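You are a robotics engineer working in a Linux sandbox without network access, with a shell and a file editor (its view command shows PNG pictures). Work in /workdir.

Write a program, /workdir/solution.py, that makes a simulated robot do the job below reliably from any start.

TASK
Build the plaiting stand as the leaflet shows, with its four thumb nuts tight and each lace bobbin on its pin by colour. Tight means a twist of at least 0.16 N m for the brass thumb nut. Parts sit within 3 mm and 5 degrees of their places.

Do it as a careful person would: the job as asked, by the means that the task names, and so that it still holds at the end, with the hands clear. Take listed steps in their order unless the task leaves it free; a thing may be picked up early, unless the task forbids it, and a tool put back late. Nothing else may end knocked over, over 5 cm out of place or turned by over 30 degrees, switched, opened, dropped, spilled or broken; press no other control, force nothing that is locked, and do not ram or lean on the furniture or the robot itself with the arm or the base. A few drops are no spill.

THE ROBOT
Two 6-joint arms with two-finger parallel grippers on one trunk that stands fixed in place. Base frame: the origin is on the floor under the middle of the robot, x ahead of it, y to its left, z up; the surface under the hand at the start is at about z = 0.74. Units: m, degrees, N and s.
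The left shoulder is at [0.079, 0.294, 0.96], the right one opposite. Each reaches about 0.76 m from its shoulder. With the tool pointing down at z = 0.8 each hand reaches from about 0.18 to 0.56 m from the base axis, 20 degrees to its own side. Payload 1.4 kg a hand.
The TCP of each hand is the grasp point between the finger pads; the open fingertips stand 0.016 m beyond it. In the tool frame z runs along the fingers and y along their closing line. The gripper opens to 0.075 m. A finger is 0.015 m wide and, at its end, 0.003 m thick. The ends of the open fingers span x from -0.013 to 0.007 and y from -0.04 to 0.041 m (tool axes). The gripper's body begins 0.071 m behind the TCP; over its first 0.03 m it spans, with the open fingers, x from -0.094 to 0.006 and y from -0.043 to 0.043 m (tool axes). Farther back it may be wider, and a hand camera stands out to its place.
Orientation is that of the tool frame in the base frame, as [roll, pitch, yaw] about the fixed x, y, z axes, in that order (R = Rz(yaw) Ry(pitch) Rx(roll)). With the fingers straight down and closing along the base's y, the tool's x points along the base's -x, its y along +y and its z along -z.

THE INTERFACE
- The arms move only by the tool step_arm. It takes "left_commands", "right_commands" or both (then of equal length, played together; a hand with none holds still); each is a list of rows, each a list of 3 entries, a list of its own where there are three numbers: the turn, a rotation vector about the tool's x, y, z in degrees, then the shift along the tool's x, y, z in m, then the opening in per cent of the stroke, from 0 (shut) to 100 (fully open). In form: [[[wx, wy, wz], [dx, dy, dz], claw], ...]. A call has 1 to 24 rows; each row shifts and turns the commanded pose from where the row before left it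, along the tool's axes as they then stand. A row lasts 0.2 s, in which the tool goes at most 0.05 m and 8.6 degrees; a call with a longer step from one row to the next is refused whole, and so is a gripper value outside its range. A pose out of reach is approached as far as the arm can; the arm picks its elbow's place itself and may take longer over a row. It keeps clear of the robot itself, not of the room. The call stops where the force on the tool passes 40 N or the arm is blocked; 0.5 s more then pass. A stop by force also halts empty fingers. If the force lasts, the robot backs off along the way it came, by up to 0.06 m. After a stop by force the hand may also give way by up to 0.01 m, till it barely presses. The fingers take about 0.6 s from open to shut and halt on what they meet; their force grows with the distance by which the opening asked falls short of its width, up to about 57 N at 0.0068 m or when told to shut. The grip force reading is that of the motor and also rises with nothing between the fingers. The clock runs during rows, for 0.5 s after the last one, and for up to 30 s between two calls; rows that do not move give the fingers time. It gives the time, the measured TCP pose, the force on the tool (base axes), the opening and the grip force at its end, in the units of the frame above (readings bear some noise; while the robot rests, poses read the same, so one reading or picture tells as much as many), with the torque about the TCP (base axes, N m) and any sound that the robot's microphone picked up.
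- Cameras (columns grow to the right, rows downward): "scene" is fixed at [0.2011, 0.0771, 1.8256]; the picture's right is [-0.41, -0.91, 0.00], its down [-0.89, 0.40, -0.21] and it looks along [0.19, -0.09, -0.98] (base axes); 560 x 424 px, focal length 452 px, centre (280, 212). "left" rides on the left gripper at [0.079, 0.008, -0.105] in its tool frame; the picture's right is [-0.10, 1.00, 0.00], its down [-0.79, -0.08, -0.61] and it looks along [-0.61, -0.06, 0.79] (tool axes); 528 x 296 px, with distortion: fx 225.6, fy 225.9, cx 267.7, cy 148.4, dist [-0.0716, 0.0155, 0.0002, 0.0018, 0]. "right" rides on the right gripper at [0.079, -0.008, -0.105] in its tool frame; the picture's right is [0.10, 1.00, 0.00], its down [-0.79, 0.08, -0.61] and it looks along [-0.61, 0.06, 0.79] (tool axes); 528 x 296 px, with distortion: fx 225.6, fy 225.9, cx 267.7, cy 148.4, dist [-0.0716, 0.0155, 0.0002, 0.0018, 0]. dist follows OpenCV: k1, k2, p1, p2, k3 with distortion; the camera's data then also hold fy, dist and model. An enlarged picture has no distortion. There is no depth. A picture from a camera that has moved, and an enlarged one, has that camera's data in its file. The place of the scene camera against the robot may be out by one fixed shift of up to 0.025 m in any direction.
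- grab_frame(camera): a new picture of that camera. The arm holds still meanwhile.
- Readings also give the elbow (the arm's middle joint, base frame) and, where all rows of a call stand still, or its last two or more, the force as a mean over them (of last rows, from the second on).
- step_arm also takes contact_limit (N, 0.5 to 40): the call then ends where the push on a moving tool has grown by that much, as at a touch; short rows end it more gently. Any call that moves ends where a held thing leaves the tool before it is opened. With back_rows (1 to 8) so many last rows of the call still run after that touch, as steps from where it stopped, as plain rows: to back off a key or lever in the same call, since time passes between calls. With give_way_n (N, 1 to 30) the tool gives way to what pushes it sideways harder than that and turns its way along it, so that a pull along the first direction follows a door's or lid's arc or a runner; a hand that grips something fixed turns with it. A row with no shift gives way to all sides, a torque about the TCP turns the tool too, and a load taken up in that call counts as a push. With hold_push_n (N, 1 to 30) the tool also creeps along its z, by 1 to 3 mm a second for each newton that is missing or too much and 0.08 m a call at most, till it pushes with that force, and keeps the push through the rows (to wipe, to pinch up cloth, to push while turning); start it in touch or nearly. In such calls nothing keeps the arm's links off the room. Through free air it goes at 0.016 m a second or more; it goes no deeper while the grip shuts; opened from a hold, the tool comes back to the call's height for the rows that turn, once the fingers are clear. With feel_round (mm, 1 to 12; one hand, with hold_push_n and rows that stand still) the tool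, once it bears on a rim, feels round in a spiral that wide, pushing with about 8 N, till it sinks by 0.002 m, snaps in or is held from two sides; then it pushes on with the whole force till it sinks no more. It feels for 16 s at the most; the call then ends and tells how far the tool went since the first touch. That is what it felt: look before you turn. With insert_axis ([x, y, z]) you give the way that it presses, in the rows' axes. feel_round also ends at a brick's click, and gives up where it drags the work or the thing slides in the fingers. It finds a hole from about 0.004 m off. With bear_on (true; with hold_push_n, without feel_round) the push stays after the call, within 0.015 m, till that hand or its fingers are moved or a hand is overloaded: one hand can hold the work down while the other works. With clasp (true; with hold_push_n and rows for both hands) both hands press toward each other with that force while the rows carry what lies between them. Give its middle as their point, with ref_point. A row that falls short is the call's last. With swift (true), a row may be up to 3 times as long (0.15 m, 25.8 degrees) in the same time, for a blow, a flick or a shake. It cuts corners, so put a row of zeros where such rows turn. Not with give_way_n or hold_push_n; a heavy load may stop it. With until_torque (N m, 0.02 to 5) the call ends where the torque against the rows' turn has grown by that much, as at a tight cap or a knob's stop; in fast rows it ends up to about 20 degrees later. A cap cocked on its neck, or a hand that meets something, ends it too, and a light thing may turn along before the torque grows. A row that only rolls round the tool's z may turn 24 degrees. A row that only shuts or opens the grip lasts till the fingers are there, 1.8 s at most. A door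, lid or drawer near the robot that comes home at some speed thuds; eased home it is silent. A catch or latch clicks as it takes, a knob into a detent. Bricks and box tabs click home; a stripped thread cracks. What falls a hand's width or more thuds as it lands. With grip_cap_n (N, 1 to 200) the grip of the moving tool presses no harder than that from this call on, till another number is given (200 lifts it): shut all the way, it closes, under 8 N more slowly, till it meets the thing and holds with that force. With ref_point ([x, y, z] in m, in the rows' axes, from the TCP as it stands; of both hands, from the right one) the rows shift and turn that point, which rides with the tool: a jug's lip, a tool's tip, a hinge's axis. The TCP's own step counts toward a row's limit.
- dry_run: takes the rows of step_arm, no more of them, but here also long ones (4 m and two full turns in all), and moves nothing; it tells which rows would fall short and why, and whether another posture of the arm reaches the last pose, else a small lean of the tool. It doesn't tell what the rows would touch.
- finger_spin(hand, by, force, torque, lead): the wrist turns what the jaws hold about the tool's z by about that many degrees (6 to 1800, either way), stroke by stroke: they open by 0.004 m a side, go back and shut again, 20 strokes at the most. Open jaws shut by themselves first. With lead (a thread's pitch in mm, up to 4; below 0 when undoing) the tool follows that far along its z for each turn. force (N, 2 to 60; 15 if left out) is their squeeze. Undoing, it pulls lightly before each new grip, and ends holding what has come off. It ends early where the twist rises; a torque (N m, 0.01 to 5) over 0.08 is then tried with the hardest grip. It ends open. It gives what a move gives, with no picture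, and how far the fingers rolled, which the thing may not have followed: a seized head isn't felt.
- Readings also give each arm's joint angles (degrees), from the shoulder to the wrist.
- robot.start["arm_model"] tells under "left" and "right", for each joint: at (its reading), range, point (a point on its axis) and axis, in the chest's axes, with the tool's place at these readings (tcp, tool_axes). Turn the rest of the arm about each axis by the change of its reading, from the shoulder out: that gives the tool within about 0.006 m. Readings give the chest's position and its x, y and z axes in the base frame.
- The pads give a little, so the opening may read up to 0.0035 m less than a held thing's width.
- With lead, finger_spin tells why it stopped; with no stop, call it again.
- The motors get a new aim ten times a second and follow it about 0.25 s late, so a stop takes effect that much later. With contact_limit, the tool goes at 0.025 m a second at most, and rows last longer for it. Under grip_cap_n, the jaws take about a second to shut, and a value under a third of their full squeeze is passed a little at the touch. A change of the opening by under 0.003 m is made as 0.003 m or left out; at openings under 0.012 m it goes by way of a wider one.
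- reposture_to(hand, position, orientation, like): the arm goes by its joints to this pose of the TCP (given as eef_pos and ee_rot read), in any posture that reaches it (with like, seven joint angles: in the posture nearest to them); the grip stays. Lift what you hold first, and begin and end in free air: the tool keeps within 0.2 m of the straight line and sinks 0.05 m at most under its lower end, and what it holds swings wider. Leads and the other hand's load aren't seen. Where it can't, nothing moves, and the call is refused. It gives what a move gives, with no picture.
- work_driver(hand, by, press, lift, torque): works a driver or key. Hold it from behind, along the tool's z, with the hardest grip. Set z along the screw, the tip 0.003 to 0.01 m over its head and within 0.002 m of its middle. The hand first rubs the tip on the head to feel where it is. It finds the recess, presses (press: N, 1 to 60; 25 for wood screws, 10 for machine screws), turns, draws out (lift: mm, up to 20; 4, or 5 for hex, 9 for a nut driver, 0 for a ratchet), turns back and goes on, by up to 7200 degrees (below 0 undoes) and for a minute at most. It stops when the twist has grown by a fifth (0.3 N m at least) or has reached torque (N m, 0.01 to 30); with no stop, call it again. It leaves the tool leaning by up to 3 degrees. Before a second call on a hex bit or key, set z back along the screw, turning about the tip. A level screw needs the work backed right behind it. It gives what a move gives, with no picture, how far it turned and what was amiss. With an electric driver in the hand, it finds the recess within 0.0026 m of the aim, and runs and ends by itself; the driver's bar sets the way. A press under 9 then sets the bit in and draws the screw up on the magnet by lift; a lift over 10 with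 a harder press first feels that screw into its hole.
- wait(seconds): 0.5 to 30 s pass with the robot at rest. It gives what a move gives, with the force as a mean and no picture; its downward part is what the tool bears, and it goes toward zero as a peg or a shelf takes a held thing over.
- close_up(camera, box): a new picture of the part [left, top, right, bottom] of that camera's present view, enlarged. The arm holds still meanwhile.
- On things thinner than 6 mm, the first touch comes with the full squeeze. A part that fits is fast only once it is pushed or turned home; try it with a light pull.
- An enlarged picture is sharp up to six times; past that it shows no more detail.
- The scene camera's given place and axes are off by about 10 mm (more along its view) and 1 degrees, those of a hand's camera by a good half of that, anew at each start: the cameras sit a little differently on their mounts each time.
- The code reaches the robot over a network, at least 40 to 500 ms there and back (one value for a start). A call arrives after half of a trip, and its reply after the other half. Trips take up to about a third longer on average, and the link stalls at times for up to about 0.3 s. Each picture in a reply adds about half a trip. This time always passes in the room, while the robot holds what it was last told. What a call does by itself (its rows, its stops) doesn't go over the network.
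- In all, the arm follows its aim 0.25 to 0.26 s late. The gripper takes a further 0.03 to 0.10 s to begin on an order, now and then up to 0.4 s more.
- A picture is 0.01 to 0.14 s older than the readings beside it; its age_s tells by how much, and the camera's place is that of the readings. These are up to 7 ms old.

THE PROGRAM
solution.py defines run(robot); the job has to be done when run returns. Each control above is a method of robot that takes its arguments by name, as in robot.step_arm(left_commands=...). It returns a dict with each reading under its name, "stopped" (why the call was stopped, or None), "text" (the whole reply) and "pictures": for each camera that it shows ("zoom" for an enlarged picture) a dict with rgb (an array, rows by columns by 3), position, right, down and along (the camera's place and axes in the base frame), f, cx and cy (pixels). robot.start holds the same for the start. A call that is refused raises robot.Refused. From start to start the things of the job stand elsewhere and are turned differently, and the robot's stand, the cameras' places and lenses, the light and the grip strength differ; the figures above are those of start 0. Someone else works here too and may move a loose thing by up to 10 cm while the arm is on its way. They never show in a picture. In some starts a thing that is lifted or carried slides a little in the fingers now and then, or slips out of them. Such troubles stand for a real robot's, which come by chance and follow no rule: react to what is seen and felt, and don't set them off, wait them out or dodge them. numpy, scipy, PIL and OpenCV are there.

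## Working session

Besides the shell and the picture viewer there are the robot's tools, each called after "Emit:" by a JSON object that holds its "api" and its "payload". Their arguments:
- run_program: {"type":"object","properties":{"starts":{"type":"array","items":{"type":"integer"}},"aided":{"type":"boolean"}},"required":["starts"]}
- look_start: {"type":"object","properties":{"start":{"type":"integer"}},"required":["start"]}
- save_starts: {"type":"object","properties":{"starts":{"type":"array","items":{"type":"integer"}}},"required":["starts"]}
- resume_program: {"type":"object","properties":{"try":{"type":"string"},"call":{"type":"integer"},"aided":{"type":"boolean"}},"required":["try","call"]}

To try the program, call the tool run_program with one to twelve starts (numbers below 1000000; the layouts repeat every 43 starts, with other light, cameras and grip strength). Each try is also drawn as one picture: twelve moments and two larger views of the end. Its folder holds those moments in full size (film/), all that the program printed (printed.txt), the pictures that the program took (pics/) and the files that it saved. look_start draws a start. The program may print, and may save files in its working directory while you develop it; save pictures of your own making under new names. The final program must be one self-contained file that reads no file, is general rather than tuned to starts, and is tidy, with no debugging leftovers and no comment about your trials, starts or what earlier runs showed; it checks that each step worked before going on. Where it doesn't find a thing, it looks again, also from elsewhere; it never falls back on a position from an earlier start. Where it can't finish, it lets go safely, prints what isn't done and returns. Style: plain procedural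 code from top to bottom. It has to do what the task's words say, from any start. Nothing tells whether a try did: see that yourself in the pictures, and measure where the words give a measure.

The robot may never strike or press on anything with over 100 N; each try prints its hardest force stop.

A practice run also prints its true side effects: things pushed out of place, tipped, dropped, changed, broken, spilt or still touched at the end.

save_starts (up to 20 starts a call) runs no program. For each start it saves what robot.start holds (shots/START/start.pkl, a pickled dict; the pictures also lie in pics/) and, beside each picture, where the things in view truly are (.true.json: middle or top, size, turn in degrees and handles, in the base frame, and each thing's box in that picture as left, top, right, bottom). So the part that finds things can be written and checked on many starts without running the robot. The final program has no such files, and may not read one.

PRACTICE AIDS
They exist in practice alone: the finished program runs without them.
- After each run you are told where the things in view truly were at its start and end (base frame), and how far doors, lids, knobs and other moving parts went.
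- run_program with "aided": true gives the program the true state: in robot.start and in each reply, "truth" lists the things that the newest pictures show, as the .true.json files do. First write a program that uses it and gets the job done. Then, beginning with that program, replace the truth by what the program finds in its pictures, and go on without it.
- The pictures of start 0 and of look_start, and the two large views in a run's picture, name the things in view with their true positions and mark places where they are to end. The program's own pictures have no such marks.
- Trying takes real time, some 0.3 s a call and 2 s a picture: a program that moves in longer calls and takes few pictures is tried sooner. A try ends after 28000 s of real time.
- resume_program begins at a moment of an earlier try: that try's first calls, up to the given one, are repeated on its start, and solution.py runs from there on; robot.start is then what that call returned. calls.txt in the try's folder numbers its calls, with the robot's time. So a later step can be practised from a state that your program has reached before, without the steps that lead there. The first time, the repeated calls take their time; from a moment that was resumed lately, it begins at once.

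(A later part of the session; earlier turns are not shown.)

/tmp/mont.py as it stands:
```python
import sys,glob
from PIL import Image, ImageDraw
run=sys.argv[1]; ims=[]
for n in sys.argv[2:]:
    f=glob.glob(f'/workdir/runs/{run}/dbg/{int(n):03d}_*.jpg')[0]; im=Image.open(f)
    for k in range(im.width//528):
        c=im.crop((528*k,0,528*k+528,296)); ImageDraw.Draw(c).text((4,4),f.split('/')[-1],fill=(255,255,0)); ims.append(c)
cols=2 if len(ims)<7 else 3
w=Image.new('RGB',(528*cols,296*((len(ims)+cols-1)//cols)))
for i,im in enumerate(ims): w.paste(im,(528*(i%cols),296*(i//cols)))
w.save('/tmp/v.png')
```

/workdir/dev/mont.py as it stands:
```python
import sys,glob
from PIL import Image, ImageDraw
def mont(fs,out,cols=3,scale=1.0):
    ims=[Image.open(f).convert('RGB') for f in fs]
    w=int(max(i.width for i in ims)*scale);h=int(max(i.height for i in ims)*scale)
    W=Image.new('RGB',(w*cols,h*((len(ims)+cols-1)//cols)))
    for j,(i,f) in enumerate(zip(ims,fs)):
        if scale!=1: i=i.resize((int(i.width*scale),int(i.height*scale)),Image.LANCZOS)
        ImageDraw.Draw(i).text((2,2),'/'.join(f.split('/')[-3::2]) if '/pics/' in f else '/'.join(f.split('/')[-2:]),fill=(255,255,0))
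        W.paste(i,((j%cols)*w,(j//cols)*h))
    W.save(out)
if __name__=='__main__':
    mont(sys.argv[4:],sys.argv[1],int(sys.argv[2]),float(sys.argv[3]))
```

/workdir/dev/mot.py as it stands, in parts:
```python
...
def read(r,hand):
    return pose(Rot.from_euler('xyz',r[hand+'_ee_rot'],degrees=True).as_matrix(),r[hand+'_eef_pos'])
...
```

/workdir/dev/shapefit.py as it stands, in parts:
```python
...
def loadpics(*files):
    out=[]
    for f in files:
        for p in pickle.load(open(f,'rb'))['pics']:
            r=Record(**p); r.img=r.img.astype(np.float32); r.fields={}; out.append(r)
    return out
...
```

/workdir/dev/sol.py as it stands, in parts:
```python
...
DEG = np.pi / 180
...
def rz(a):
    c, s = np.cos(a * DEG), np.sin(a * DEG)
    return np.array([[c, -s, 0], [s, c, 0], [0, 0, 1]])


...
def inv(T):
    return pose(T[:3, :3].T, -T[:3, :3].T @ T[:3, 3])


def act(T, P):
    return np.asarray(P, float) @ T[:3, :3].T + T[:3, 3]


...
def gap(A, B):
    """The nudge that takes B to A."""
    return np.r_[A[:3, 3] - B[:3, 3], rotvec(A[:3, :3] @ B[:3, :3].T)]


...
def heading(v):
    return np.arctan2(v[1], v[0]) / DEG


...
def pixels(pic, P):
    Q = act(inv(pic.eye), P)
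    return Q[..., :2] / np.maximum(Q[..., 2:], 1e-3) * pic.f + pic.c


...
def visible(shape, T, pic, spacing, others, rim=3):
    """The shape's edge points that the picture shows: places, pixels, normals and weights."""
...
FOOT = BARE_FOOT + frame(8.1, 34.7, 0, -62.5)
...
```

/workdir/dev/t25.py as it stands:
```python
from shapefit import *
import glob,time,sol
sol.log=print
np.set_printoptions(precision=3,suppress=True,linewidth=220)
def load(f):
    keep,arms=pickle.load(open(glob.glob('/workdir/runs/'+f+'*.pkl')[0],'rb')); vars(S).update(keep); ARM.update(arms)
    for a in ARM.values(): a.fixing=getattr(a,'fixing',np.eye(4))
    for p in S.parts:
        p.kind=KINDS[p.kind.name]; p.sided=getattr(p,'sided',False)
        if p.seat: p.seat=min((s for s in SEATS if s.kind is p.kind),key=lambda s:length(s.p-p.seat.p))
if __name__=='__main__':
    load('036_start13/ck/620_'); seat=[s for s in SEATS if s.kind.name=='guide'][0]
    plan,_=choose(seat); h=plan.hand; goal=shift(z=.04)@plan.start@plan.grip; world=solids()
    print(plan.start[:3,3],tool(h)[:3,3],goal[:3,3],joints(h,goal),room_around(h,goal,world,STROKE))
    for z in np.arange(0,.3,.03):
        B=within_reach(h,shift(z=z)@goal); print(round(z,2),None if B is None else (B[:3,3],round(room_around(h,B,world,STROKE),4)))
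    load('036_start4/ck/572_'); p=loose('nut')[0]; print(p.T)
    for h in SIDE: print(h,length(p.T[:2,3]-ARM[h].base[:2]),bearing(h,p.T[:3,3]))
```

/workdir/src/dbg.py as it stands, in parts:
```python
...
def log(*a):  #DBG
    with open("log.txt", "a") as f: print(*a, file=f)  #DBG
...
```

```bash
cd /workdir/dev; cat > t46.py <<'E'
from t25 import *
from PIL import Image, ImageDraw
run=sys.argv[1]; ims=[]
for n in sys.argv[2:]:
    n=int(n); D=pickle.load(open(glob.glob(f'/workdir/runs/{run}/dbg/{n:03d}_hold.pkl')[0],'rb')); pic=loadpics(glob.glob(f'/workdir/runs/{run}/dbg/{n:03d}_hold.pkl')[0])[0]
    shape,T=D['items'][0]; foot=[t for s,t in D['others'] if len(s)==len(FOOT)][0]
    m=act(T,[0,0,-0.065]); c=pixels(pic,m); img=np.clip(255*(pic.img/255)**0.55,0,255).astype(np.uint8)
    x0,y0=int(c[0]-70),int(max(c[1]-45,0)); crop=cv2.resize(img[y0:y0+100,x0:x0+140],None,fx=4,fy=4,interpolation=cv2.INTER_CUBIC)
    for sh,X,col in ((shape,T,(0,255,255)),(FOOT,foot,(255,0,255))):
        for u,v in visible(sh,X,pic,4,[],-20)[1]: cv2.circle(crop,(int((u-x0+.5)*4),int((v-y0+.5)*4)),1,col,-1)
    ims.append(crop)
while len(ims)%3: ims.append(ims[0]*0)
cv2.imwrite('/tmp/v.png',np.vstack([np.hstack(ims[i:i+3]) for i in range(0,len(ims),3)])[...,::-1])
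E
python3 t46.py 042_start24 119 121 127 133 137 143 151 153 161
```

```text
(no output)
```

View /tmp/v.png

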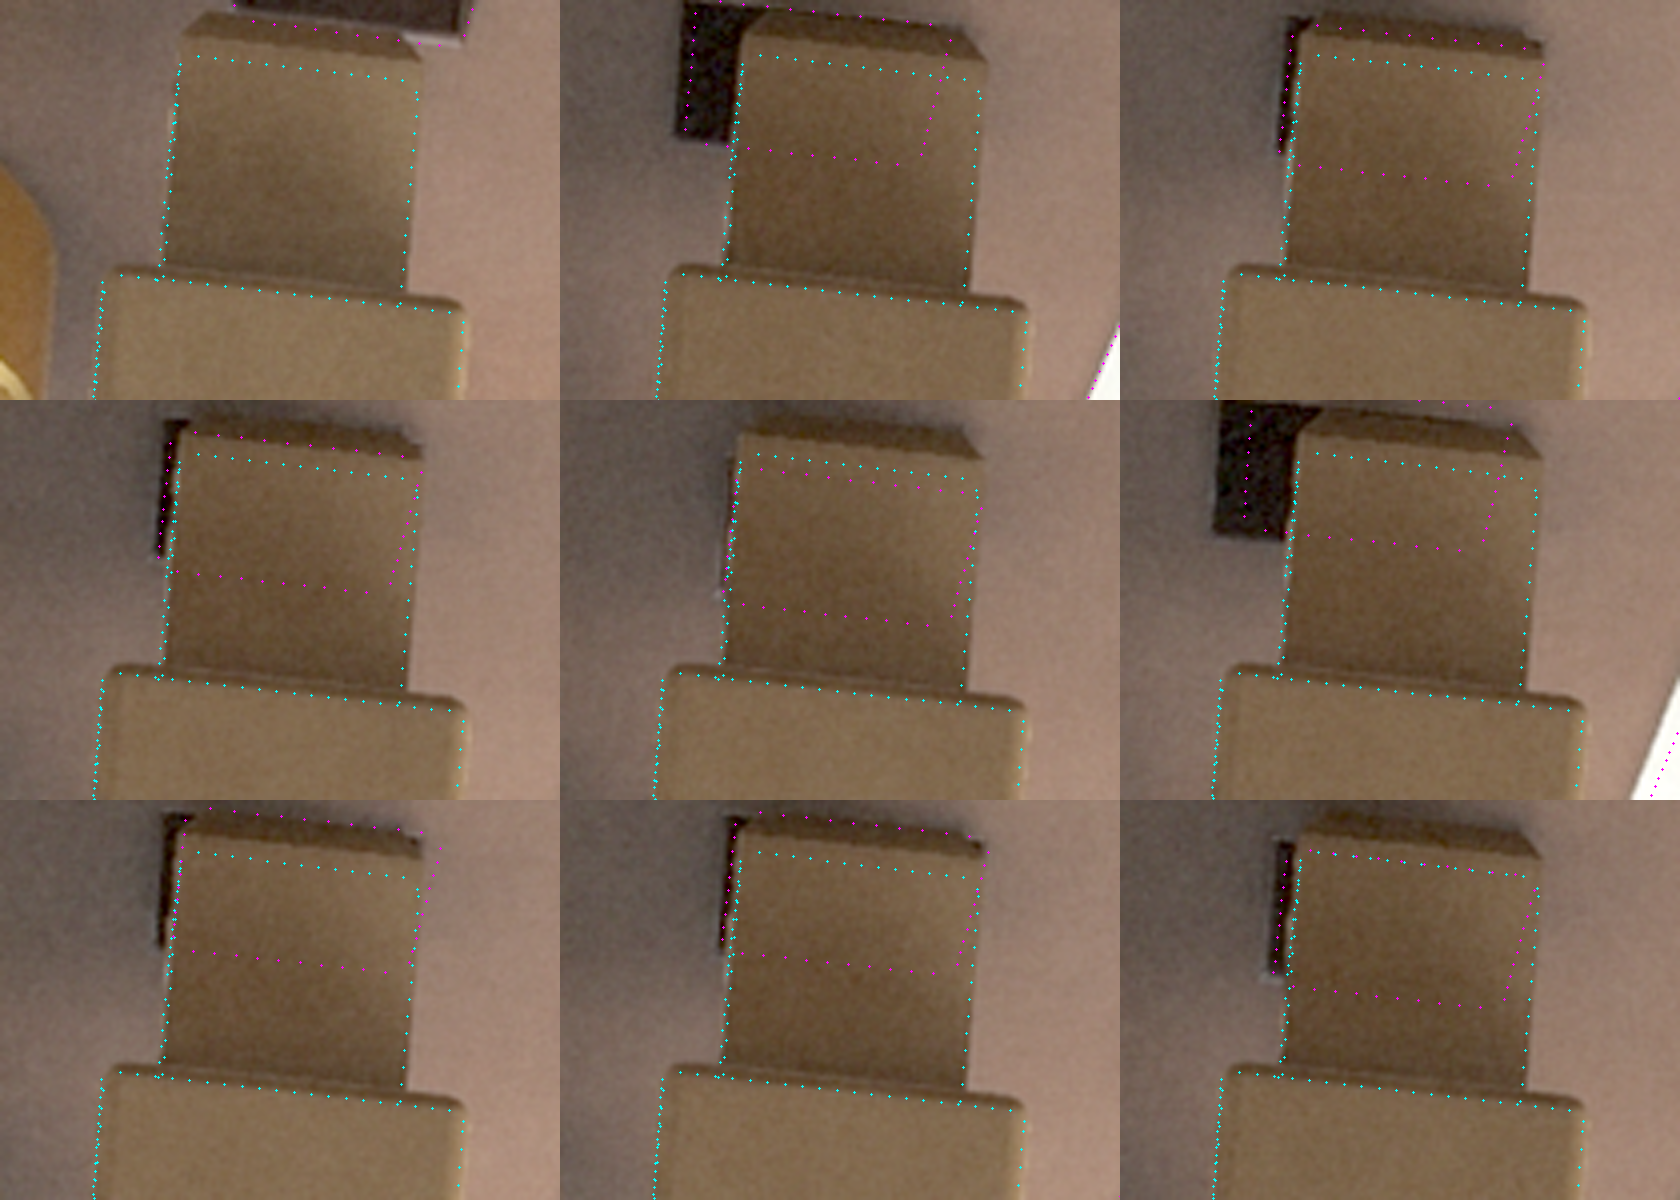

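```bash
cd /workdir/dev; cat > t47.py <<'E'
import numpy as np,cv2,pickle,re,glob
np.set_printoptions(precision=2,suppress=True,linewidth=200)
# landing statistics: miss minus offset per attempt number
num=r'[-+]?\d*\.?\d+'
import collections
E=collections.defaultdict(list)
for f in sorted(glob.glob('/workdir/runs/04[12]_start*/log.txt')):
    kind=None; seq=[]
    for l in open(f):
        if 'checkpoint hover_' in l: kind=l.split('hover_')[1].split(':')[0]
        if 'attempt' in l:
            v=[float(x) for x in re.findall(num,l)]
            if v[3]>-3: E[kind,min(int(v[0]),4)].append([v[1]-v[4],v[2]-v[5]])
for k in sorted(E): a=np.array(E[k]); print(k,len(a),'mean',a.mean(0),'sd',a.std(0),'mad',1.48*np.median(np.abs(a-np.median(a,0)),0))
E
python3 t47.py
```

```text
('bobbin', 0) 36 mean [2.68 0.74] sd [1.68 1.77] mad [1.92 1.85]
('bobbin', 1) 14 mean [1.99 0.16] sd [1.87 1.65] mad [1.85 2.07]
('bobbin', 2) 5 mean [ 0.84 -0.18] sd [1.88 1.5 ] mad [2.81 1.48]
('bobbin', 3) 3 mean [-1.17 -0.87] sd [1.41 0.97] mad [0.74 0.15]
('bobbin', 4) 3 mean [0.53 0.47] sd [0.19 0.17] mad [0.   0.15]
('guide', 0) 5 mean [1.98 0.42] sd [1.45 1.18] mad [0.74 0.3 ]
('guide', 1) 2 mean [ 2.75 -1.  ] sd [0.95 0.3 ] mad [1.41 0.44]
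('guide', 2) 2 mean [ 1.7 -0.2] sd [0.6 0.1] mad [0.89 0.15]
('guide', 3) 2 mean [0.2 0.1] sd [0.5 0.3] mad [0.74 0.44]
('guide', 4) 12 mean [ 0.93 -0.17] sd [1.1  0.81] mad [1.26 1.18]
('leg', 0) 57 mean [1.28 0.11] sd [1.5  1.01] mad [1.04 1.04]
('leg', 1) 37 mean [0.62 0.13] sd [0.76 0.76] mad [0.89 0.74]
('leg', 2) 33 mean [0.72 0.53] sd [1.02 0.86] mad [1.04 0.74]
('leg', 3) 30 mean [0.47 0.23] sd [0.66 0.83] mad [0.59 0.96]
('leg', 4) 135 mean [0.45 0.05] sd [0.77 0.81] mad [0.74 0.89]
('nut', 0) 25 mean [1.34 0.07] sd [1.69 0.83] mad [1.78 0.89]
('nut', 1) 10 mean [-0.02  0.33] sd [1.36 0.79] mad [1.26 1.04]
('nut', 2) 10 mean [ 0.61 -0.08] sd [1.73 0.87] mad [0.81 0.44]
('nut', 3) 6 mean [ 0.35 -0.05] sd [1.53 0.97] mad [1.18 0.74]
('nut', 4) 22 mean [0.51 0.01] sd [1.07 0.65] mad [0.59 0.52]
('top', 0) 17 mean [ 2.79 -1.18] sd [1.9  1.23] mad [2.52 1.48]
('top', 1) 15 mean [ 1.21 -0.33] sd [1.96 1.33] mad [1.63 1.04]
('top', 2) 13 mean [ 1.13 -0.2 ] sd [1.11 1.35] mad [0.74 0.74]
('top', 3) 13 mean [0.48 0.41] sd [1.43 1.55] mad [1.48 1.33]
('top', 4) 58 mean [0.77 0.02] sd [0.99 1.1 ] mad [0.89 1.26]
('weight', 0) 3 mean [0.6  0.63] sd [0.91 0.45] mad [1.18 0.15]
```

```bash
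cd /workdir/dev; cat > t48.py <<'E'
import numpy as np,cv2,itertools,sys
k=np.arange(-24,25)*0.3; AL,AC=np.meshgrid(k,k,indexing='ij')
def choose(bl,slope,bias,P):
    A,C,r0,r1,ex,st,rad,wid=P
    n=len(bl); g=1+wid*n
    ch=1/(1+((AL-bias)/(A*g))**2+(AC/(C*g))**2)**2
    if n:
        h=np.median([b[2] for b in bl])+0.4
        ch=ch/(1+((AL-bias+slope*h)/((r0+r1*slope)*g))**2)**ex
    for b in bl: ch=ch*(1-st*np.exp(-(np.hypot(AL-b[0],AC-b[1])/rad)**4))
    i=cv2.GaussianBlur(ch,(0,0),2.5).argmax(); return np.array([AL.flat[i],AC.flat[i]])
def sim(P,bias_used,kind,N=500):
    r=np.random.default_rng(1); out=[]
    for _ in range(N):
        slope=r.uniform(0.6,1.8) if kind=='leg' else r.uniform(1,2.3)
        t=r.standard_t(5)*(1.3 if kind=='leg' else 1.2)+(0.7 if kind=='leg' else 0)
        b=1.5 if kind=='leg' else -0.4
        true=np.array([b+t+0.5*r.standard_t(5),0.5*r.standard_t(4)]); rim=-t/slope-0.4+0.35*r.standard_t(5)
        sd=np.array([0.8,0.8] if kind=='leg' else [1.1,1.2]); lb=r.normal([0.8,0],[1.2,0.8]); cap=r.uniform(0.7,1.2) if kind=='leg' else r.uniform(0.6,1.1)
        bl=[]; drift=np.zeros(2)
        for n in range(30):
            o=choose(bl,slope,bias_used,P); p=o-drift+lb+sd*r.normal(size=2)
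            if (np.abs(p-true)<cap).all(): break
            drift+=0.4*(p-o); bl.append([*(p+0.3*r.normal(size=2)),rim+0.25*r.normal()])
        out.append(n+1)
    out=np.array(out); return 'mean %.1f >10: %.3f >20: %.3f >=30: %.3f'%(out.mean(),(out>10).mean(),(out>20).mean(),(out>=30).mean())
old=(2.5,1,0.7,1,1,0.7,1.1,0)
print('old',sim(old,0,'leg'),'|',sim(old,0,'top'))
for P in [old,(3.5,1.1,0.7,0.6,2,0.7,1.1,0),(3.5,1.1,0.7,0.6,2,0.85,1.1,0),(3.5,1.3,0.7,0.6,2,0.85,1.0,0),(3.5,1.1,0.7,0.6,2,0.85,1.1,0.05),(3.5,1.3,1,0.6,2,0.85,1.1,0.0),(4,1.3,0.9,0.5,1.5,0.9,1.0,0.0),(3.5,1.6,1,0.6,2,0.8,1.1,0.0)]:
    print(P,sim(P,1.5,'leg'),'|',sim(P,0,'top'),flush=True)
E
time python3 t48.py
```

```text
old mean 8.2 >10: 0.272 >20: 0.110 >=30: 0.048 | mean 8.0 >10: 0.244 >20: 0.088 >=30: 0.042
(2.5, 1, 0.7, 1, 1, 0.7, 1.1, 0) mean 4.8 >10: 0.094 >20: 0.022 >=30: 0.016 | mean 8.0 >10: 0.244 >20: 0.088 >=30: 0.042
(3.5, 1.1, 0.7, 0.6, 2, 0.7, 1.1, 0) mean 4.5 >10: 0.076 >20: 0.024 >=30: 0.016 | mean 7.7 >10: 0.226 >20: 0.078 >=30: 0.040
(3.5, 1.1, 0.7, 0.6, 2, 0.85, 1.1, 0) mean 4.9 >10: 0.078 >20: 0.030 >=30: 0.026 | mean 7.6 >10: 0.226 >20: 0.082 >=30: 0.042
(3.5, 1.3, 0.7, 0.6, 2, 0.85, 1.0, 0) mean 4.5 >10: 0.072 >20: 0.024 >=30: 0.018 | mean 7.0 >10: 0.196 >20: 0.058 >=30: 0.032
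(3.5, 1.1, 0.7, 0.6, 2, 0.85, 1.1, 0.05) mean 4.7 >10: 0.074 >20: 0.030 >=30: 0.022 | mean 8.2 >10: 0.228 >20: 0.112 >=30: 0.084
(3.5, 1.3, 1, 0.6, 2, 0.85, 1.1, 0.0) mean 4.8 >10: 0.086 >20: 0.030 >=30: 0.016 | mean 7.7 >10: 0.242 >20: 0.084 >=30: 0.048
(4, 1.3, 0.9, 0.5, 1.5, 0.9, 1.0, 0.0) mean 4.8 >10: 0.090 >20: 0.034 >=30: 0.020 | mean 7.3 >10: 0.218 >20: 0.062 >=30: 0.034
(3.5, 1.6, 1, 0.6, 2, 0.8, 1.1, 0.0) mean 4.9 >10: 0.100 >20: 0.036 >=30: 0.024 | mean 7.4 >10: 0.208 >20: 0.074 >=30: 0.052
real	0m18.713s
user	0m18.769s
sys	0m0.028s
```

```bash
cd /workdir/dev; cat > t49.py <<'E'
from t25 import *
import os,re
num=r'[-+]?\d*\.?\d+(?:e[-+]?\d+)?'
def vec(s): return np.array([float(x) for x in re.findall(num,s)])
O=pickle.load(open('/tmp/leg_stats.pkl','rb')); rows=[]
for o in O:
    if not o['ok']: continue
    d='/workdir/runs/'+o['run']; L=open(d+'/log.txt').read().splitlines()
    a=[i for i,l in enumerate(L) if f"hover_leg: call {o['call']} " in l][0]
    i=max(i for i in range(a) if L[i].startswith('inspect leg'))
    if any('TROUBLE' in l for l in L[max(0,i-4):a]): continue
    keep,arms=pickle.load(open(f"{d}/ck/{o['call']}_hover_leg.pkl",'rb')); arm=arms[o['h']]
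    G=arm.plan.start@arm.plan.grip; R=rz(heading(-G[:3,0]))
    ins=vec(L[i].split('[')[1]); e=ins[:3]@R
    hold=gap(arm.hold,inv(arm.plan.grip)); 
    fin=(o['tries'][-1][:2]+o['sunk'][:2])/2
    rows.append([o['tilt'],e[0],e[1],e[2],fin[0],fin[1],o['sunk'][2],hold[4]/DEG])
A=np.array(rows); A=A[(np.abs(A[:,1])<12)&(np.abs(A[:,4])<6)]
for lo,hi in ((0,16),(16,26),(26,36),(36,46),(46,90),(0,90)):
    m=(A[:,0]>=lo)&(A[:,0]<hi); c=np.polyfit(A[m,1],A[m,4],1)
    print(lo,hi,m.sum(),'inspect along',A[m,1].mean().round(1),A[m,1].std().round(1),'z',A[m,3].mean().round(1),A[m,3].std().round(1),'final',A[m,4].mean().round(1),A[m,4].std().round(1),'fit',c.round(2),'res',np.std(A[m,4]-np.polyval(c,A[m,1])).round(2),'corr with pitch',np.corrcoef(A[m,7],A[m,4])[0,1].round(2),A[m,7].mean().round(1),A[m,7].std().round(1))
E
python3 t49.py
```

```text
0 16 33 inspect along 0.4 0.7 z 0.1 0.1 final 0.8 0.6 fit [0.41 0.59] res 0.54 corr with pitch 0.09 -0.1 0.3
16 26 20 inspect along 0.9 1.1 z -0.1 0.1 final 1.1 0.8 fit [0.36 0.77] res 0.66 corr with pitch -0.05 -0.1 0.2
26 36 33 inspect along 1.6 2.8 z -0.1 0.4 final 1.7 1.2 fit [0.17 1.45] res 1.05 corr with pitch -0.2 0.1 1.0
36 46 23 inspect along 2.2 2.6 z -0.1 0.3 final 1.8 1.7 fit [0.45 0.84] res 1.19 corr with pitch 0.2 -0.2 1.0
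46 90 23 inspect along 3.4 2.4 z -0.1 0.5 final 2.1 1.5 fit [0.12 1.67] res 1.5 corr with pitch -0.44 0.6 1.5
0 90 132 inspect along 1.6 2.4 z -0.0 0.3 final 1.5 1.3 fit [0.29 1.  ] res 1.1 corr with pitch -0.08 0.0 0.9
```

```bash
cd /workdir/runs; grep -l "Putting back" 0[34]*/printed.txt; grep -n "" 042_start28/log.txt | sed -n '/plan guide/,/set_guide/p' | grep -v "^[0-9]*:   \[" | cut -c1-150 | head -150
```

```text
036_start2/printed.txt
037_start2/printed.txt
186:plan guide left tilt 10 cost 1.1 yaws -30 -30 lean 0 0 width 0.058
187:plan bobbin right tilt 20 cost 5.0 yaws 15 15 lean 0 0 width 0.025500000000000002
188:plan bobbin right tilt 10 cost 1.9 yaws 15 15 lean 0 0 width 0.025500000000000002
189:plan bobbin right tilt 50 cost 14.0 yaws 30 30 lean 0 0 width 0.025500000000000002
190:plan bobbin right tilt -25 cost 36.6 yaws -90 -90 lean 0 0 width 0.025500000000000002
191:plan leg right tilt 35 cost 21.0 yaws 0 2 lean 0 0 width 0.018000000000000002
192:plan leg right tilt 35 cost 20.3 yaws 0 2 lean 0 0 width 0.018000000000000002
193:plan leg right tilt 35 cost 19.5 yaws 0 2 lean 0 0 width 0.018000000000000002
194:plan leg right tilt 35 cost 18.7 yaws 0 2 lean 0 0 width 0.018000000000000002
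195:inspect leg 0.81 [ 5.   1.5  0.1  0.   0.  -0.2]
197:      settle [-1.1 -0.8  1.3 -0.1  0.   0. ]
198:   at grip [-0.1 -0.3  0.9 -0.  -0.1  0.1]
199:   closed 0.0171 58.3 [ 0.7  0.3  0.5  0.  -0.2  0. ]
200:   stand 3.0 0.83 0.45 [-0.85 -0.39 -0.15 -0.03 -0.04 -0.08]
202:   hold 0.54 0.43 [ 0.11  0.05  0.09 -0.2   0.02  0.12]
204:== checkpoint hover_leg: call 139 t=254.5 wall=15:12:59 cpu=55
205:   attempt 0 [-0.1 -0.8 -2.2] offset [0. 0. 0.] drift [ 0.2 -0.6  1.9  0.   0.1  0.1] [-0.5, 1.0, 5.5] 258.0
206:   sink [ 0.3 -0.6 11.3] [-0.9, 0.8, 6.8]
207:   stand 1.0 0.76 0.55 [-0.45  0.31 -0.07 -0.01  0.    0.01]
209:   hold 0.58 0.36 [-0.08 -0.05  0.04 -0.05 -0.03  0.02]
211:      seen [ 0.9 -0.9 -2.2]
212:   attempt 1 [ 2.3  0.4 -2.3] offset [0.9 0.3 0. ] drift [ 0.1 -0.8  1.9  0.   0.1  0.1] [0.3, 1.2, 7.4] 264.6
213:   stand 1.0 0.75 0.53 [-0.09 -0.29 -0.04 -0.01 -0.   -0.01]
215:   hold 0.6 0.36 [ 0.04 -0.04  0.06 -0.05  0.    0.02]
217:      seen [ 2.4  0.7 -2.3]
218:   attempt 2 [ 0.4  0.4 -2.2] offset [0.6 0.3 0. ] drift [ 0.6 -0.8  1.9  0.   0.1  0.1] [-2.0, -0.6, 3.2] 269.4
219:   stand 1.0 0.76 0.54 [-0.02  0.31  0.06 -0.   -0.    0.  ]
221:   hold 0.55 0.36 [-0.01 -0.03  0.05 -0.02 -0.02  0.01]
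223:      seen [ 0.5  0.1 -2.3]
224:   attempt 3 [ 2.2  1.4 -2.2] offset [1.5 0.3 0. ] drift [ 0.6 -0.8  1.9  0.   0.1  0.1] [0.5, 1.6, 6.0] 274.7
225:   stand 1.0 0.75 0.54 [ 0.32 -0.27  0.08 -0.   -0.   -0.01]
227:   hold 0.56 0.36 [ 0.04 -0.01  0.05  0.03 -0.   -0.03]
229:      seen [ 1.8  1.6 -2.3]
230:   attempt 4 [ 1.1  0.4 -2.4] offset [-0.3  0.   0. ] drift [ 0.8 -0.4  1.9  0.   0.1  0.1] [-0.1, 1.0, 4.8] 279.9
231:   stand 1.0 0.75 0.54 [-0.29  0.18 -0.04 -0.01 -0.   -0.  ]
233:   hold 0.61 0.35 [-0.07  0.02  0.02 -0.06 -0.03  0.04]
235:      seen [ 1.5  0.3 -2.3]
236:   attempt 5 [-0.  -0.  -2.3] offset [-0.6  0.   0. ] drift [ 1.1 -0.4  1.9  0.   0.1  0.1] [0.4, 0.3, 4.6] 284.7
237:   stand 1.0 0.77 0.54 [ 0.02 -0.1   0.01 -0.   -0.   -0.  ]
239:   hold 0.56 0.35 [-0.   -0.02  0.08 -0.02 -0.01 -0.  ]
241:      seen [ 0.   0.1 -2.4]
242:   attempt 6 [-1.3  0.1 -2.5] offset [-1.2  0.   0. ] drift [ 1.2 -0.5  1.9  0.   0.1  0.1] [0.5, 0.8, 5.7] 290.0
243:   stand 1.0 0.78 0.59 [ 0.32 -0.14  0.04 -0.    0.   -0.01]
245:   hold 0.59 0.35 [ 0.13  0.    0.08 -0.04  0.03  0.01]
247:      seen [-1.7  0.3 -2.7]
248:   attempt 7 [ 2.2 -0.5 -2.8] offset [ 2.4 -0.6  0. ] drift [ 1.  -0.6  1.9  0.   0.1  0.1] [0.7, 0.2, 5.6] 294.7
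249:   stand 1.0 0.75 0.53 [ 0.26 -0.68  0.01 -0.   -0.   -0.04]
251:   hold 0.56 0.35 [-0.09 -0.    0.02 -0.05 -0.03  0.03]
253:      seen [ 2.1  0.3 -2.8]
254:   attempt 8 [ 3.8 -0.7 -2.5] offset [ 2.4 -0.9  0. ] drift [ 0.8 -0.5  1.9  0.   0.1  0.1] [0.6, 0.9, 4.9] 300.0
255:   stand 1.0 0.77 0.53 [-0.16  0.52  0.05 -0.   -0.    0.02]
257:   hold 0.59 0.35 [ 0.05 -0.02  0.02 -0.07  0.01  0.03]
259:      seen [ 3.9 -1.1 -2.6]
260:   attempt 9 [-1.6 -0.2 -2.5] offset [-0.6 -0.3 -0. ] drift [ 1.2 -0.4  1.9  0.   0.1  0.1] [0.3, 0.5, 3.8] 304.8
261:   stand 1.0 0.78 0.58 [-0.04  0.06  0.01 -0.   -0.    0.02]
263:   hold 0.57 0.35 [-0.01 -0.03  0.08 -0.01 -0.02 -0.  ]
265:      seen [-1.5 -0.3 -2.6]
266:   stand 3.0 0.81 0.45 [-0.08  0.74  0.33  0.06 -0.01  0.1 ]
268:   hold 0.61 0.42 [ 0.08 -0.02 -0.01  0.06  0.02 -0.04]
270:== checkpoint hover_leg: call 176 t=315.7 wall=15:17:04 cpu=62
271:   attempt 0 [ 0.5 -0.8 -3.2] offset [0. 0. 0.] drift [-0.2 -0.4  4.3  0.3  0.   0.2] [0.6, 0.7, 6.0] 319.1
272:   sink [ 1.7 -1.6 10.1] [0.3, 0.9, 7.6]
273:   stand 1.0 0.7 0.54 [-0.16 -1.43 -0.22 -0.    0.   -0.02]
275:   hold 0.57 0.35 [-0.1   0.03  0.01 -0.08 -0.03  0.05]
277:      seen [ 2.  -0.  -3.1]
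278:   attempt 1 [-0.1 -0.2 -2.7] offset [0.3 0.  0. ] drift [ 0.1 -0.8  4.3  0.3  0.   0.2] [0.5, 0.6, 5.5] 326.4
279:   stand 1.0 0.76 0.55 [-0.16  0.63  0.05 -0.01 -0.    0.02]
281:   hold 0.62 0.35 [-0.05 -0.02  0.04 -0.04 -0.02  0.01]
283:      seen [ 0.2 -0.8 -2.8]
284:   attempt 2 [ 1.6  1.5 -3.1] offset [0.9 0.3 0. ] drift [ 0.1 -0.9  4.3  0.3  0.   0.2] [1.0, 0.4, 4.8] 331.1
285:   stand 1.0 0.76 0.54 [-0.18 -0.05 -0.05 -0.01  0.   -0.02]
287:   hold 0.59 0.35 [ 0.05 -0.01  0.04 -0.04  0.01  0.02]
289:      seen [ 1.7  1.6 -3.1]
290:   attempt 3 [-0.5  0.6 -2.8] offset [0.6 0.3 0. ] drift [ 0.3 -0.5  4.3  0.3  0.   0.2] [0.0, 0.2, 5.3] 335.9
291:   stand 1.0 0.76 0.58 [ 0.51 -0.19  0.09 -0.01  0.   -0.02]
293:   hold 0.61 0.35 [ 0.06 -0.02  0.05 -0.02  0.02  0.01]
295:      seen [-1.1  0.8 -3. ]
296:   attempt 4 [ 1.2 -0.5 -3. ] offset [0.9 0.3 0. ] drift [-0.2 -0.5  4.3  0.3  0.   0.2] [1.4, 1.5, 5.8] 340.7
297:   stand 1.0 0.76 0.55 [-0.03  0.35  0.06 -0.01 -0.   -0.  ]
299:   hold 0.61 0.35 [-0.03 -0.02  0.04 -0.01 -0.01 -0.01]
301:      seen [ 1.3 -0.9 -3.1]
302:   attempt 5 [ 0.5 -0.  -2.9] offset [0.6 0.3 0. ] drift [-0.1 -0.7  4.3  0.3  0.   0.2] [0.2, 1.2, 5.6] 345.3
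303:   stand 1.0 0.76 0.55 [-0.31  0.22 -0.05 -0.01  0.   -0.  ]
305:   hold 0.58 0.35 [ 0.01 -0.01  0.08  0.   -0.01 -0.  ]
307:      seen [ 0.8 -0.2 -2.9]
308:   attempt 6 [ 2.4  0.5 -3.5] offset [3.  0.3 0. ] drift [-0.3 -0.8  4.3  0.3  0.   0.2] [0.2, 0.6, 4.9] 350.2
309:   stand 1.0 0.75 0.54 [-0.35  0.   -0.11 -0.01  0.   -0.01]
311:   hold 0.6 0.35 [-0.03  0.01  0.03 -0.01 -0.01  0.01]
313:      seen [ 2.9  0.5 -3.4]
314:   attempt 7 [-0.   0.8 -3.4] offset [0.3 0.6 0. ] drift [-0.5 -0.6  4.3  0.3  0.   0.2] [-0.4, -0.7, 5.0] 354.9
315:   stand 1.0 0.77 0.56 [-0.11  0.04 -0.03 -0.01  0.   -0.  ]
317:   hold 0.63 0.35 [ 0.05 -0.    0.05 -0.01  0.01  0.  ]
319:      seen [ 0.   0.8 -3.5]
320:   attempt 8 [ 4.  -1.5 -2.9] offset [ 3.  -0.3  0. ] drift [-0.6 -0.6  4.3  0.3  0.   0.2] [1.5, 2.7, 6.0] 359.8
321:   stand 1.0 0.73 0.53 [ 1.2  -0.74  0.25 -0.   -0.   -0.05]
323:   hold 0.61 0.35 [ 0.07 -0.01  0.06 -0.01  0.01  0.  ]
325:      seen [ 2.8 -0.7 -3.3]
326:   attempt 9 [-1.5 -0.9 -3.7] offset [-0.9 -0.3 -0. ] drift [-0.2 -1.3  4.3  0.3  0.   0.2] [0.0, 0.6, 5.6] 364.6
327:   sink [-0.7 -1.2  9.6] [0.8, 0.2, 6.6]
328:   stand 1.0 0.75 0.58 [-0.65 -0.16 -0.26 -0.01  0.01  0.  ]
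330:   hold 0.64 0.35 [-0.02 -0.01  0.04 -0.   -0.01  0.  ]
332:      seen [-0.1 -1.1 -3.7]
333:TROUBLE the leg does not go onto its seat
334:== checkpoint trouble: call 210 t=371.1 wall=15:20:51 cpu=67
335:plan guide left tilt 10 cost 1.1 yaws -30 -30 lean 0 0 width 0.058
336:plan bobbin right tilt 20 cost 5.0 yaws 15 15 lean 0 0 width 0.025500000000000002
337:plan bobbin right tilt 10 cost 1.9 yaws 15 15 lean 0 0 width 0.025500000000000002
338:plan bobbin right tilt 50 cost 14.0 yaws 30 30 lean 0 0 width 0.025500000000000002
339:plan bobbin right tilt -25 cost 36.6 yaws -90 -90 lean 0 0 width 0.025500000000000002
340:plan leg right tilt 45 cost 32.5 yaws 0 92 lean 0 0 width 0.018000000000000002
341:plan leg right tilt 45 cost 31.7 yaws 0 92 lean 0 0 width 0.018000000000000002
342:plan leg right tilt 45 cost 30.7 yaws 0 92 lean 0 0 width 0.018000000000000002
343:plan leg right tilt 50 cost 29.7 yaws 0 92 lean 1 0 width 0.018000000000000002
344:inspect leg 0.88 [ 1.7  0.2 -1.2 -0.5  0.2  0.5]
346:      settle [ 1.2 -1.8  5.5  0.5 -0.4 -0.4]
347:      settle [ 1.1 -1.7  4.8  0.4 -0.3 -0.3]
348:      settle [ 1.  -0.5  2.4  0.3 -0.  -0.2]
349:      settle [ 1.3  0.2  1.7  0.  -0.3  0. ]
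350:   at grip [-0.2 -0.  -0.4  0.  -0.   0. ]
351:   closed 0.0171 58.3 [-0.  -0.4 -0.1  0.1  0.  -0. ]
352:   stand 3.0 0.77 0.72 [-0.65  1.28  0.83  0.09  0.06  0.22]
354:   hold 0.74 0.47 [ 0.58 -0.05 -0.7   0.03  3.96 -0.04]
356:== checkpoint hover_leg: call 233 t=445.3 wall=15:23:16 cpu=93
357:   attempt 0 [ 0.7  0.5 -6.1] offset [0. 0. 0.] drift [ 0.1 -0.5  3.2  0.2 -0.  -0. ] [-0.3, 0.4, 0.5] 448.7
358:   sink [0.9 0.6 2.8] [-0.4, -1.2, 1.3]
359:   sink [0.8 0.8 1.9] [0.3, -1.0, 2.0]
360:   stand 2.0 0.69 0.71 [ 0.88  0.72 -0.34  0.    0.02  0.29]
362:   in place? leg 0.88 0.83 [ 0.4  0.  -0.  -0.1  0.1  0.5]
364:== checkpoint set_leg: call 241 t=458.6 wall=15:24:05 cpu=93
365:plan leg right tilt 45 cost 26.7 yaws 0 2 lean 0 0 width 0.018000000000000002
366:plan leg right tilt 45 cost 25.9 yaws 0 2 lean 0 0 width 0.018000000000000002
367:plan leg right tilt 45 cost 24.9 yaws 0 2 lean 0 0 width 0.018000000000000002
368:inspect leg 0.85 [ 3.4 -0.6  0.4  0.   0.  -0.3]
370:      settle [ 1.2  1.1  5.3  0.2 -0.5  0.2]
371:      settle [ 0.5  1.   2.8  0.1 -0.3  0.1]
372:      settle [ 0.6  0.1  1.7  0.1 -0.2  0.1]
373:      settle [-1.3  0.6  0.1  0.2  0.2  0. ]
374:   at grip [-0.4 -0.3  0.8 -0.2 -0.  -0. ]
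375:   closed 0.0171 58.2 [ 0.3 -0.4 -0.3  0.1  0.1 -0. ]
376:   stand 3.0 0.75 0.43 [ 0.27 -0.81 -1.31  0.01 -0.05 -0.22]
378:   hold 0.61 0.47 [-0.18  0.14 -0.18 -0.13  0.01  0.13]
380:== checkpoint hover_leg: call 259 t=497.2 wall=15:25:16 cpu=99
381:   attempt 0 [ 2.  -0.  -7.1] offset [0. 0. 0.] drift [ 0.4 -1.   1.9  0.1  0.3  0.2] [-1.7, -1.9, -0.2] 500.7
382:   sink [ 2.8 -0.1 -0.7] [-0.7, 0.5, 1.1]
383:   stand 2.0 0.7 0.47 [ 1.27 -1.29  0.76  0.01  0.   -0.17]
385:   in place? leg 0.78 0.92 [-0.  -0.1 -0.5  0.2 -0.1 -0.1]
387:== checkpoint set_leg: call 266 t=509.1 wall=15:25:46 cpu=99
388:plan leg right tilt 30 cost 21.6 yaws 0 2 lean 0 0 width 0.018000000000000002
389:plan leg right tilt 30 cost 18.4 yaws 0 2 lean 0 0 width 0.018000000000000002
390:inspect leg 0.71 [3.5 0.5 0.1 0.  0.  0.7]
```

```bash
cd /workdir/runs; grep -n "" 042_start28/log.txt | sed -n '201,204p;354,356p;378,380p'; grep -n "" 042_start28/log.txt | sed -n '/plan guide left tilt 25/,/set_guide/p' | cut -c1-150 | grep -v "^[0-9]*:   \[.*stand" | head -70
```

```text
201:   [067_stand t=251.3]
202:   hold 0.54 0.43 [ 0.11  0.05  0.09 -0.2   0.02  0.12]
203:   [068_hold t=251.3]
204:== checkpoint hover_leg: call 139 t=254.5 wall=15:12:59 cpu=55
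354:   hold 0.74 0.47 [ 0.58 -0.05 -0.7   0.03  3.96 -0.04]
355:   [113_hold t=442.1]
356:== checkpoint hover_leg: call 233 t=445.3 wall=15:23:16 cpu=93
378:   hold 0.61 0.47 [-0.18  0.14 -0.18 -0.13  0.01  0.13]
379:   [118_hold t=494.5]
380:== checkpoint hover_leg: call 259 t=497.2 wall=15:25:16 cpu=99
830:plan guide left tilt 25 cost 18.2 yaws -30 -14 lean 0 0 width 0.058
831:inspect guide 0.87 [-0.1 -0.6 -0.5 -0.   0.1  0. ]
832:   [215_inspect_guide t=1865.7]
833:      settle [-1.4 -2.   0.5  0.1  0.4  0.3]
834:      settle [-1.5 -2.1  0.1 -0.1  0.   0.3]
835:      settle [-2.2  0.1 -1.5  0.1  0.1  0.1]
836:      settle [ 0.3 -1.4  1.1  0.1  0.   0.1]
837:      settle [ 0.4 -1.5  0.2 -0.1 -0.3  0.1]
838:   at grip [-0.  -1.   0.3  0.  -0.1  0.1]
839:   closed 0.0549 58.0 [ 0.4  0.1  0.1 -0.  -0.1 -0.2]
840:   stand 3.0 0.74 0.67 [ 0.25  0.19  0.65  0.04  0.   -0.02]
842:   hold 0.29 0.87 [ 0.66  0.07  0.45  0.02 -0.09 -0.01]
843:   [217_hold t=1894.4]
844:== checkpoint hover_guide: call 751 t=1897.3 wall=16:49:07 cpu=148
845:   attempt 0 [2.5 0.2 0.4] offset [0. 0. 0.] drift [-1.   0.5 -2.3  0.1  0.6 -0.6] [0.8, -0.5, 1.1] 1900.8
846:   stand 1.0 0.72 0.68 [-0.1   0.03 -0.17  0.   -0.   -0.01]
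848:   hold 0.31 0.84 [-2.18 -0.15 -1.4  -0.    0.    0.  ]
849:   [219_hold t=1900.8]
850:      seen [2.6 0.1 0.6]
851:   attempt 1 [ 3.1 -0.4  0.4] offset [-0.6  0.3  0. ] drift [-0.3  0.6 -2.3  0.1  0.6 -0.6] [-1.1, -0.4, -0.5] 1905.9
852:   stand 1.0 0.7 0.67 [-0.19 -0.2  -0.15  0.01 -0.01 -0.02]
854:   hold 0.32 0.87 [ 0.22  0.01  0.19  0.    0.05 -0.  ]
855:   [221_hold t=1905.9]
856:      seen [ 3.2 -0.1  0.3]
857:   attempt 2 [1.7 0.2 0.3] offset [-0.6  0.3  0. ] drift [ 0.8  0.4 -2.3  0.1  0.6 -0.6] [2.4, -0.3, 3.5] 1911.0
858:   stand 1.0 0.71 0.68 [ 0.07 -0.08  0.01  0.01  0.   -0.03]
860:   hold 0.3 0.87 [ 0.02 -0.03  0.11  0.    0.09 -0.  ]
861:   [223_hold t=1911.0]
862:      seen [1.6 0.3 0.2]
863:   attempt 3 [0.1 0.1 0.2] offset [-0.6  0.3  0. ] drift [ 1.3  0.5 -2.3  0.1  0.6 -0.6] [1.6, -1.3, 3.5] 1916.1
864:   stand 1.0 0.7 0.7 [ 0.32  0.57  0.   -0.01  0.01 -0.02]
866:   hold 0.29 0.87 [ 0.02 -0.01  0.02  0.    0.07 -0.  ]
867:   [225_hold t=1916.1]
868:      seen [-0.2 -0.5  0.2]
869:   attempt 4 [ 1.1  0.  -0. ] offset [-0.9  0.3  0. ] drift [ 1.3  0.5 -2.3  0.1  0.6 -0.6] [0.5, -1.0, 3.4] 1921.2
870:   stand 1.0 0.72 0.68 [-0.17 -0.21 -0.12  0.01 -0.01 -0.01]
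872:   hold 0.29 0.87 [-0.05 -0.02  0.12 -0.01  0.06  0.01]
873:   [227_hold t=1921.2]
874:      seen [1.3 0.2 0. ]
875:   attempt 5 [-0.5 -1.1  0.1] offset [-0.9  0.3  0. ] drift [ 1.7  0.4 -2.3  0.1  0.6 -0.6] [1.1, -0.8, 3.6] 1926.3
876:   stand 1.0 0.71 0.69 [ 0.09 -0.3   0.04  0.01  0.    0.02]
878:   hold 0.31 0.87 [ 0.03 -0.01  0.06  0.    0.07 -0.  ]
879:   [229_hold t=1926.3]
880:      seen [-0.6 -0.8 -0. ]
881:   attempt 6 [-1.4  1.3  0.1] offset [-0.9  0.6  0. ] drift [ 1.6 -0.  -2.3  0.1  0.6 -0.6] [1.1, -1.3, 3.8] 1931.3
882:   stand 1.0 0.73 0.67 [ 0.07  0.41 -0.01 -0.    0.    0.04]
884:   hold 0.31 0.87 [ 0.02 -0.05  0.15 -0.02  0.07  0.01]
885:   [231_hold t=1931.3]
886:      seen [-1.5  0.8 -0.1]
887:   attempt 7 [ 1.7 -0.8  0. ] offset [-0.3  0.6  0. ] drift [ 1.2  0.3 -2.3  0.1  0.6 -0.6] [2.8, -1.5, 3.5] 1936.4
888:   stand 1.0 0.7 0.69 [-0.07 -0.26  0.06  0.01  0.    0.03]
890:   hold 0.29 0.87 [ 0.01  0.03  0.01  0.01  0.08 -0.  ]
891:   [233_hold t=1936.4]
892:      seen [ 1.8 -0.4 -0.1]
893:   attempt 8 [0.5 1.1 0. ] offset [-0.3  0.6  0. ] drift [ 1.6 -0.1 -2.3  0.1  0.6 -0.6] [1.9, -1.8, 4.3] 1941.4
894:   stand 1.0 0.71 0.68 [ 0.07 -0.12  0.09  0.01  0.   -0.02]
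896:   hold 0.3 0.87 [ 0.03 -0.02  0.05  0.01  0.08 -0.  ]
897:   [235_hold t=1941.4]
898:      seen [ 0.4  1.2 -0.1]
899:   attempt 9 [ 1.  -0.2 -0.2] offset [-0.9  0.3  0. ] drift [ 1.6  0.1 -2.3  0.1  0.6 -0.6] [4.2, -1.6, 3.8] 1946.4
900:   stand 1.0 0.69 0.69 [-0.29 -0.19  0.01  0.01 -0.01 -0.05]
902:   hold 0.3 0.87 [ 0.03 -0.03  0.07 -0.    0.08  0.  ]
903:   [237_hold t=1946.4]
904:      seen [ 1.3  0.  -0.3]
905:   stand 3.0 0.73 0.64 [ 0.38 -0.46  0.32 -0.09  0.04 -0.04]
907:   hold 0.3 0.87 [ 0.06 -0.1   0.06 -0.02  0.04  0.01]
908:   [239_hold t=1960.1]
909:== checkpoint hover_guide: call 788 t=1963.0 wall=16:53:35 cpu=157
910:   attempt 0 [ 3.  -1.  -0.7] offset [0. 0. 0.] drift [ 1.   0.4  0.6 -0.2 -0.1 -0.4] [4.9, -1.7, 2.8] 1966.5
911:   stand 1.0 0.67 0.69 [ 0.03  0.06 -0.02 -0.    0.01 -0.02]
```

```bash
python3 /tmp/mont.py 042_start28 215 217 219 068 113 118
```

```text
(no output)
```

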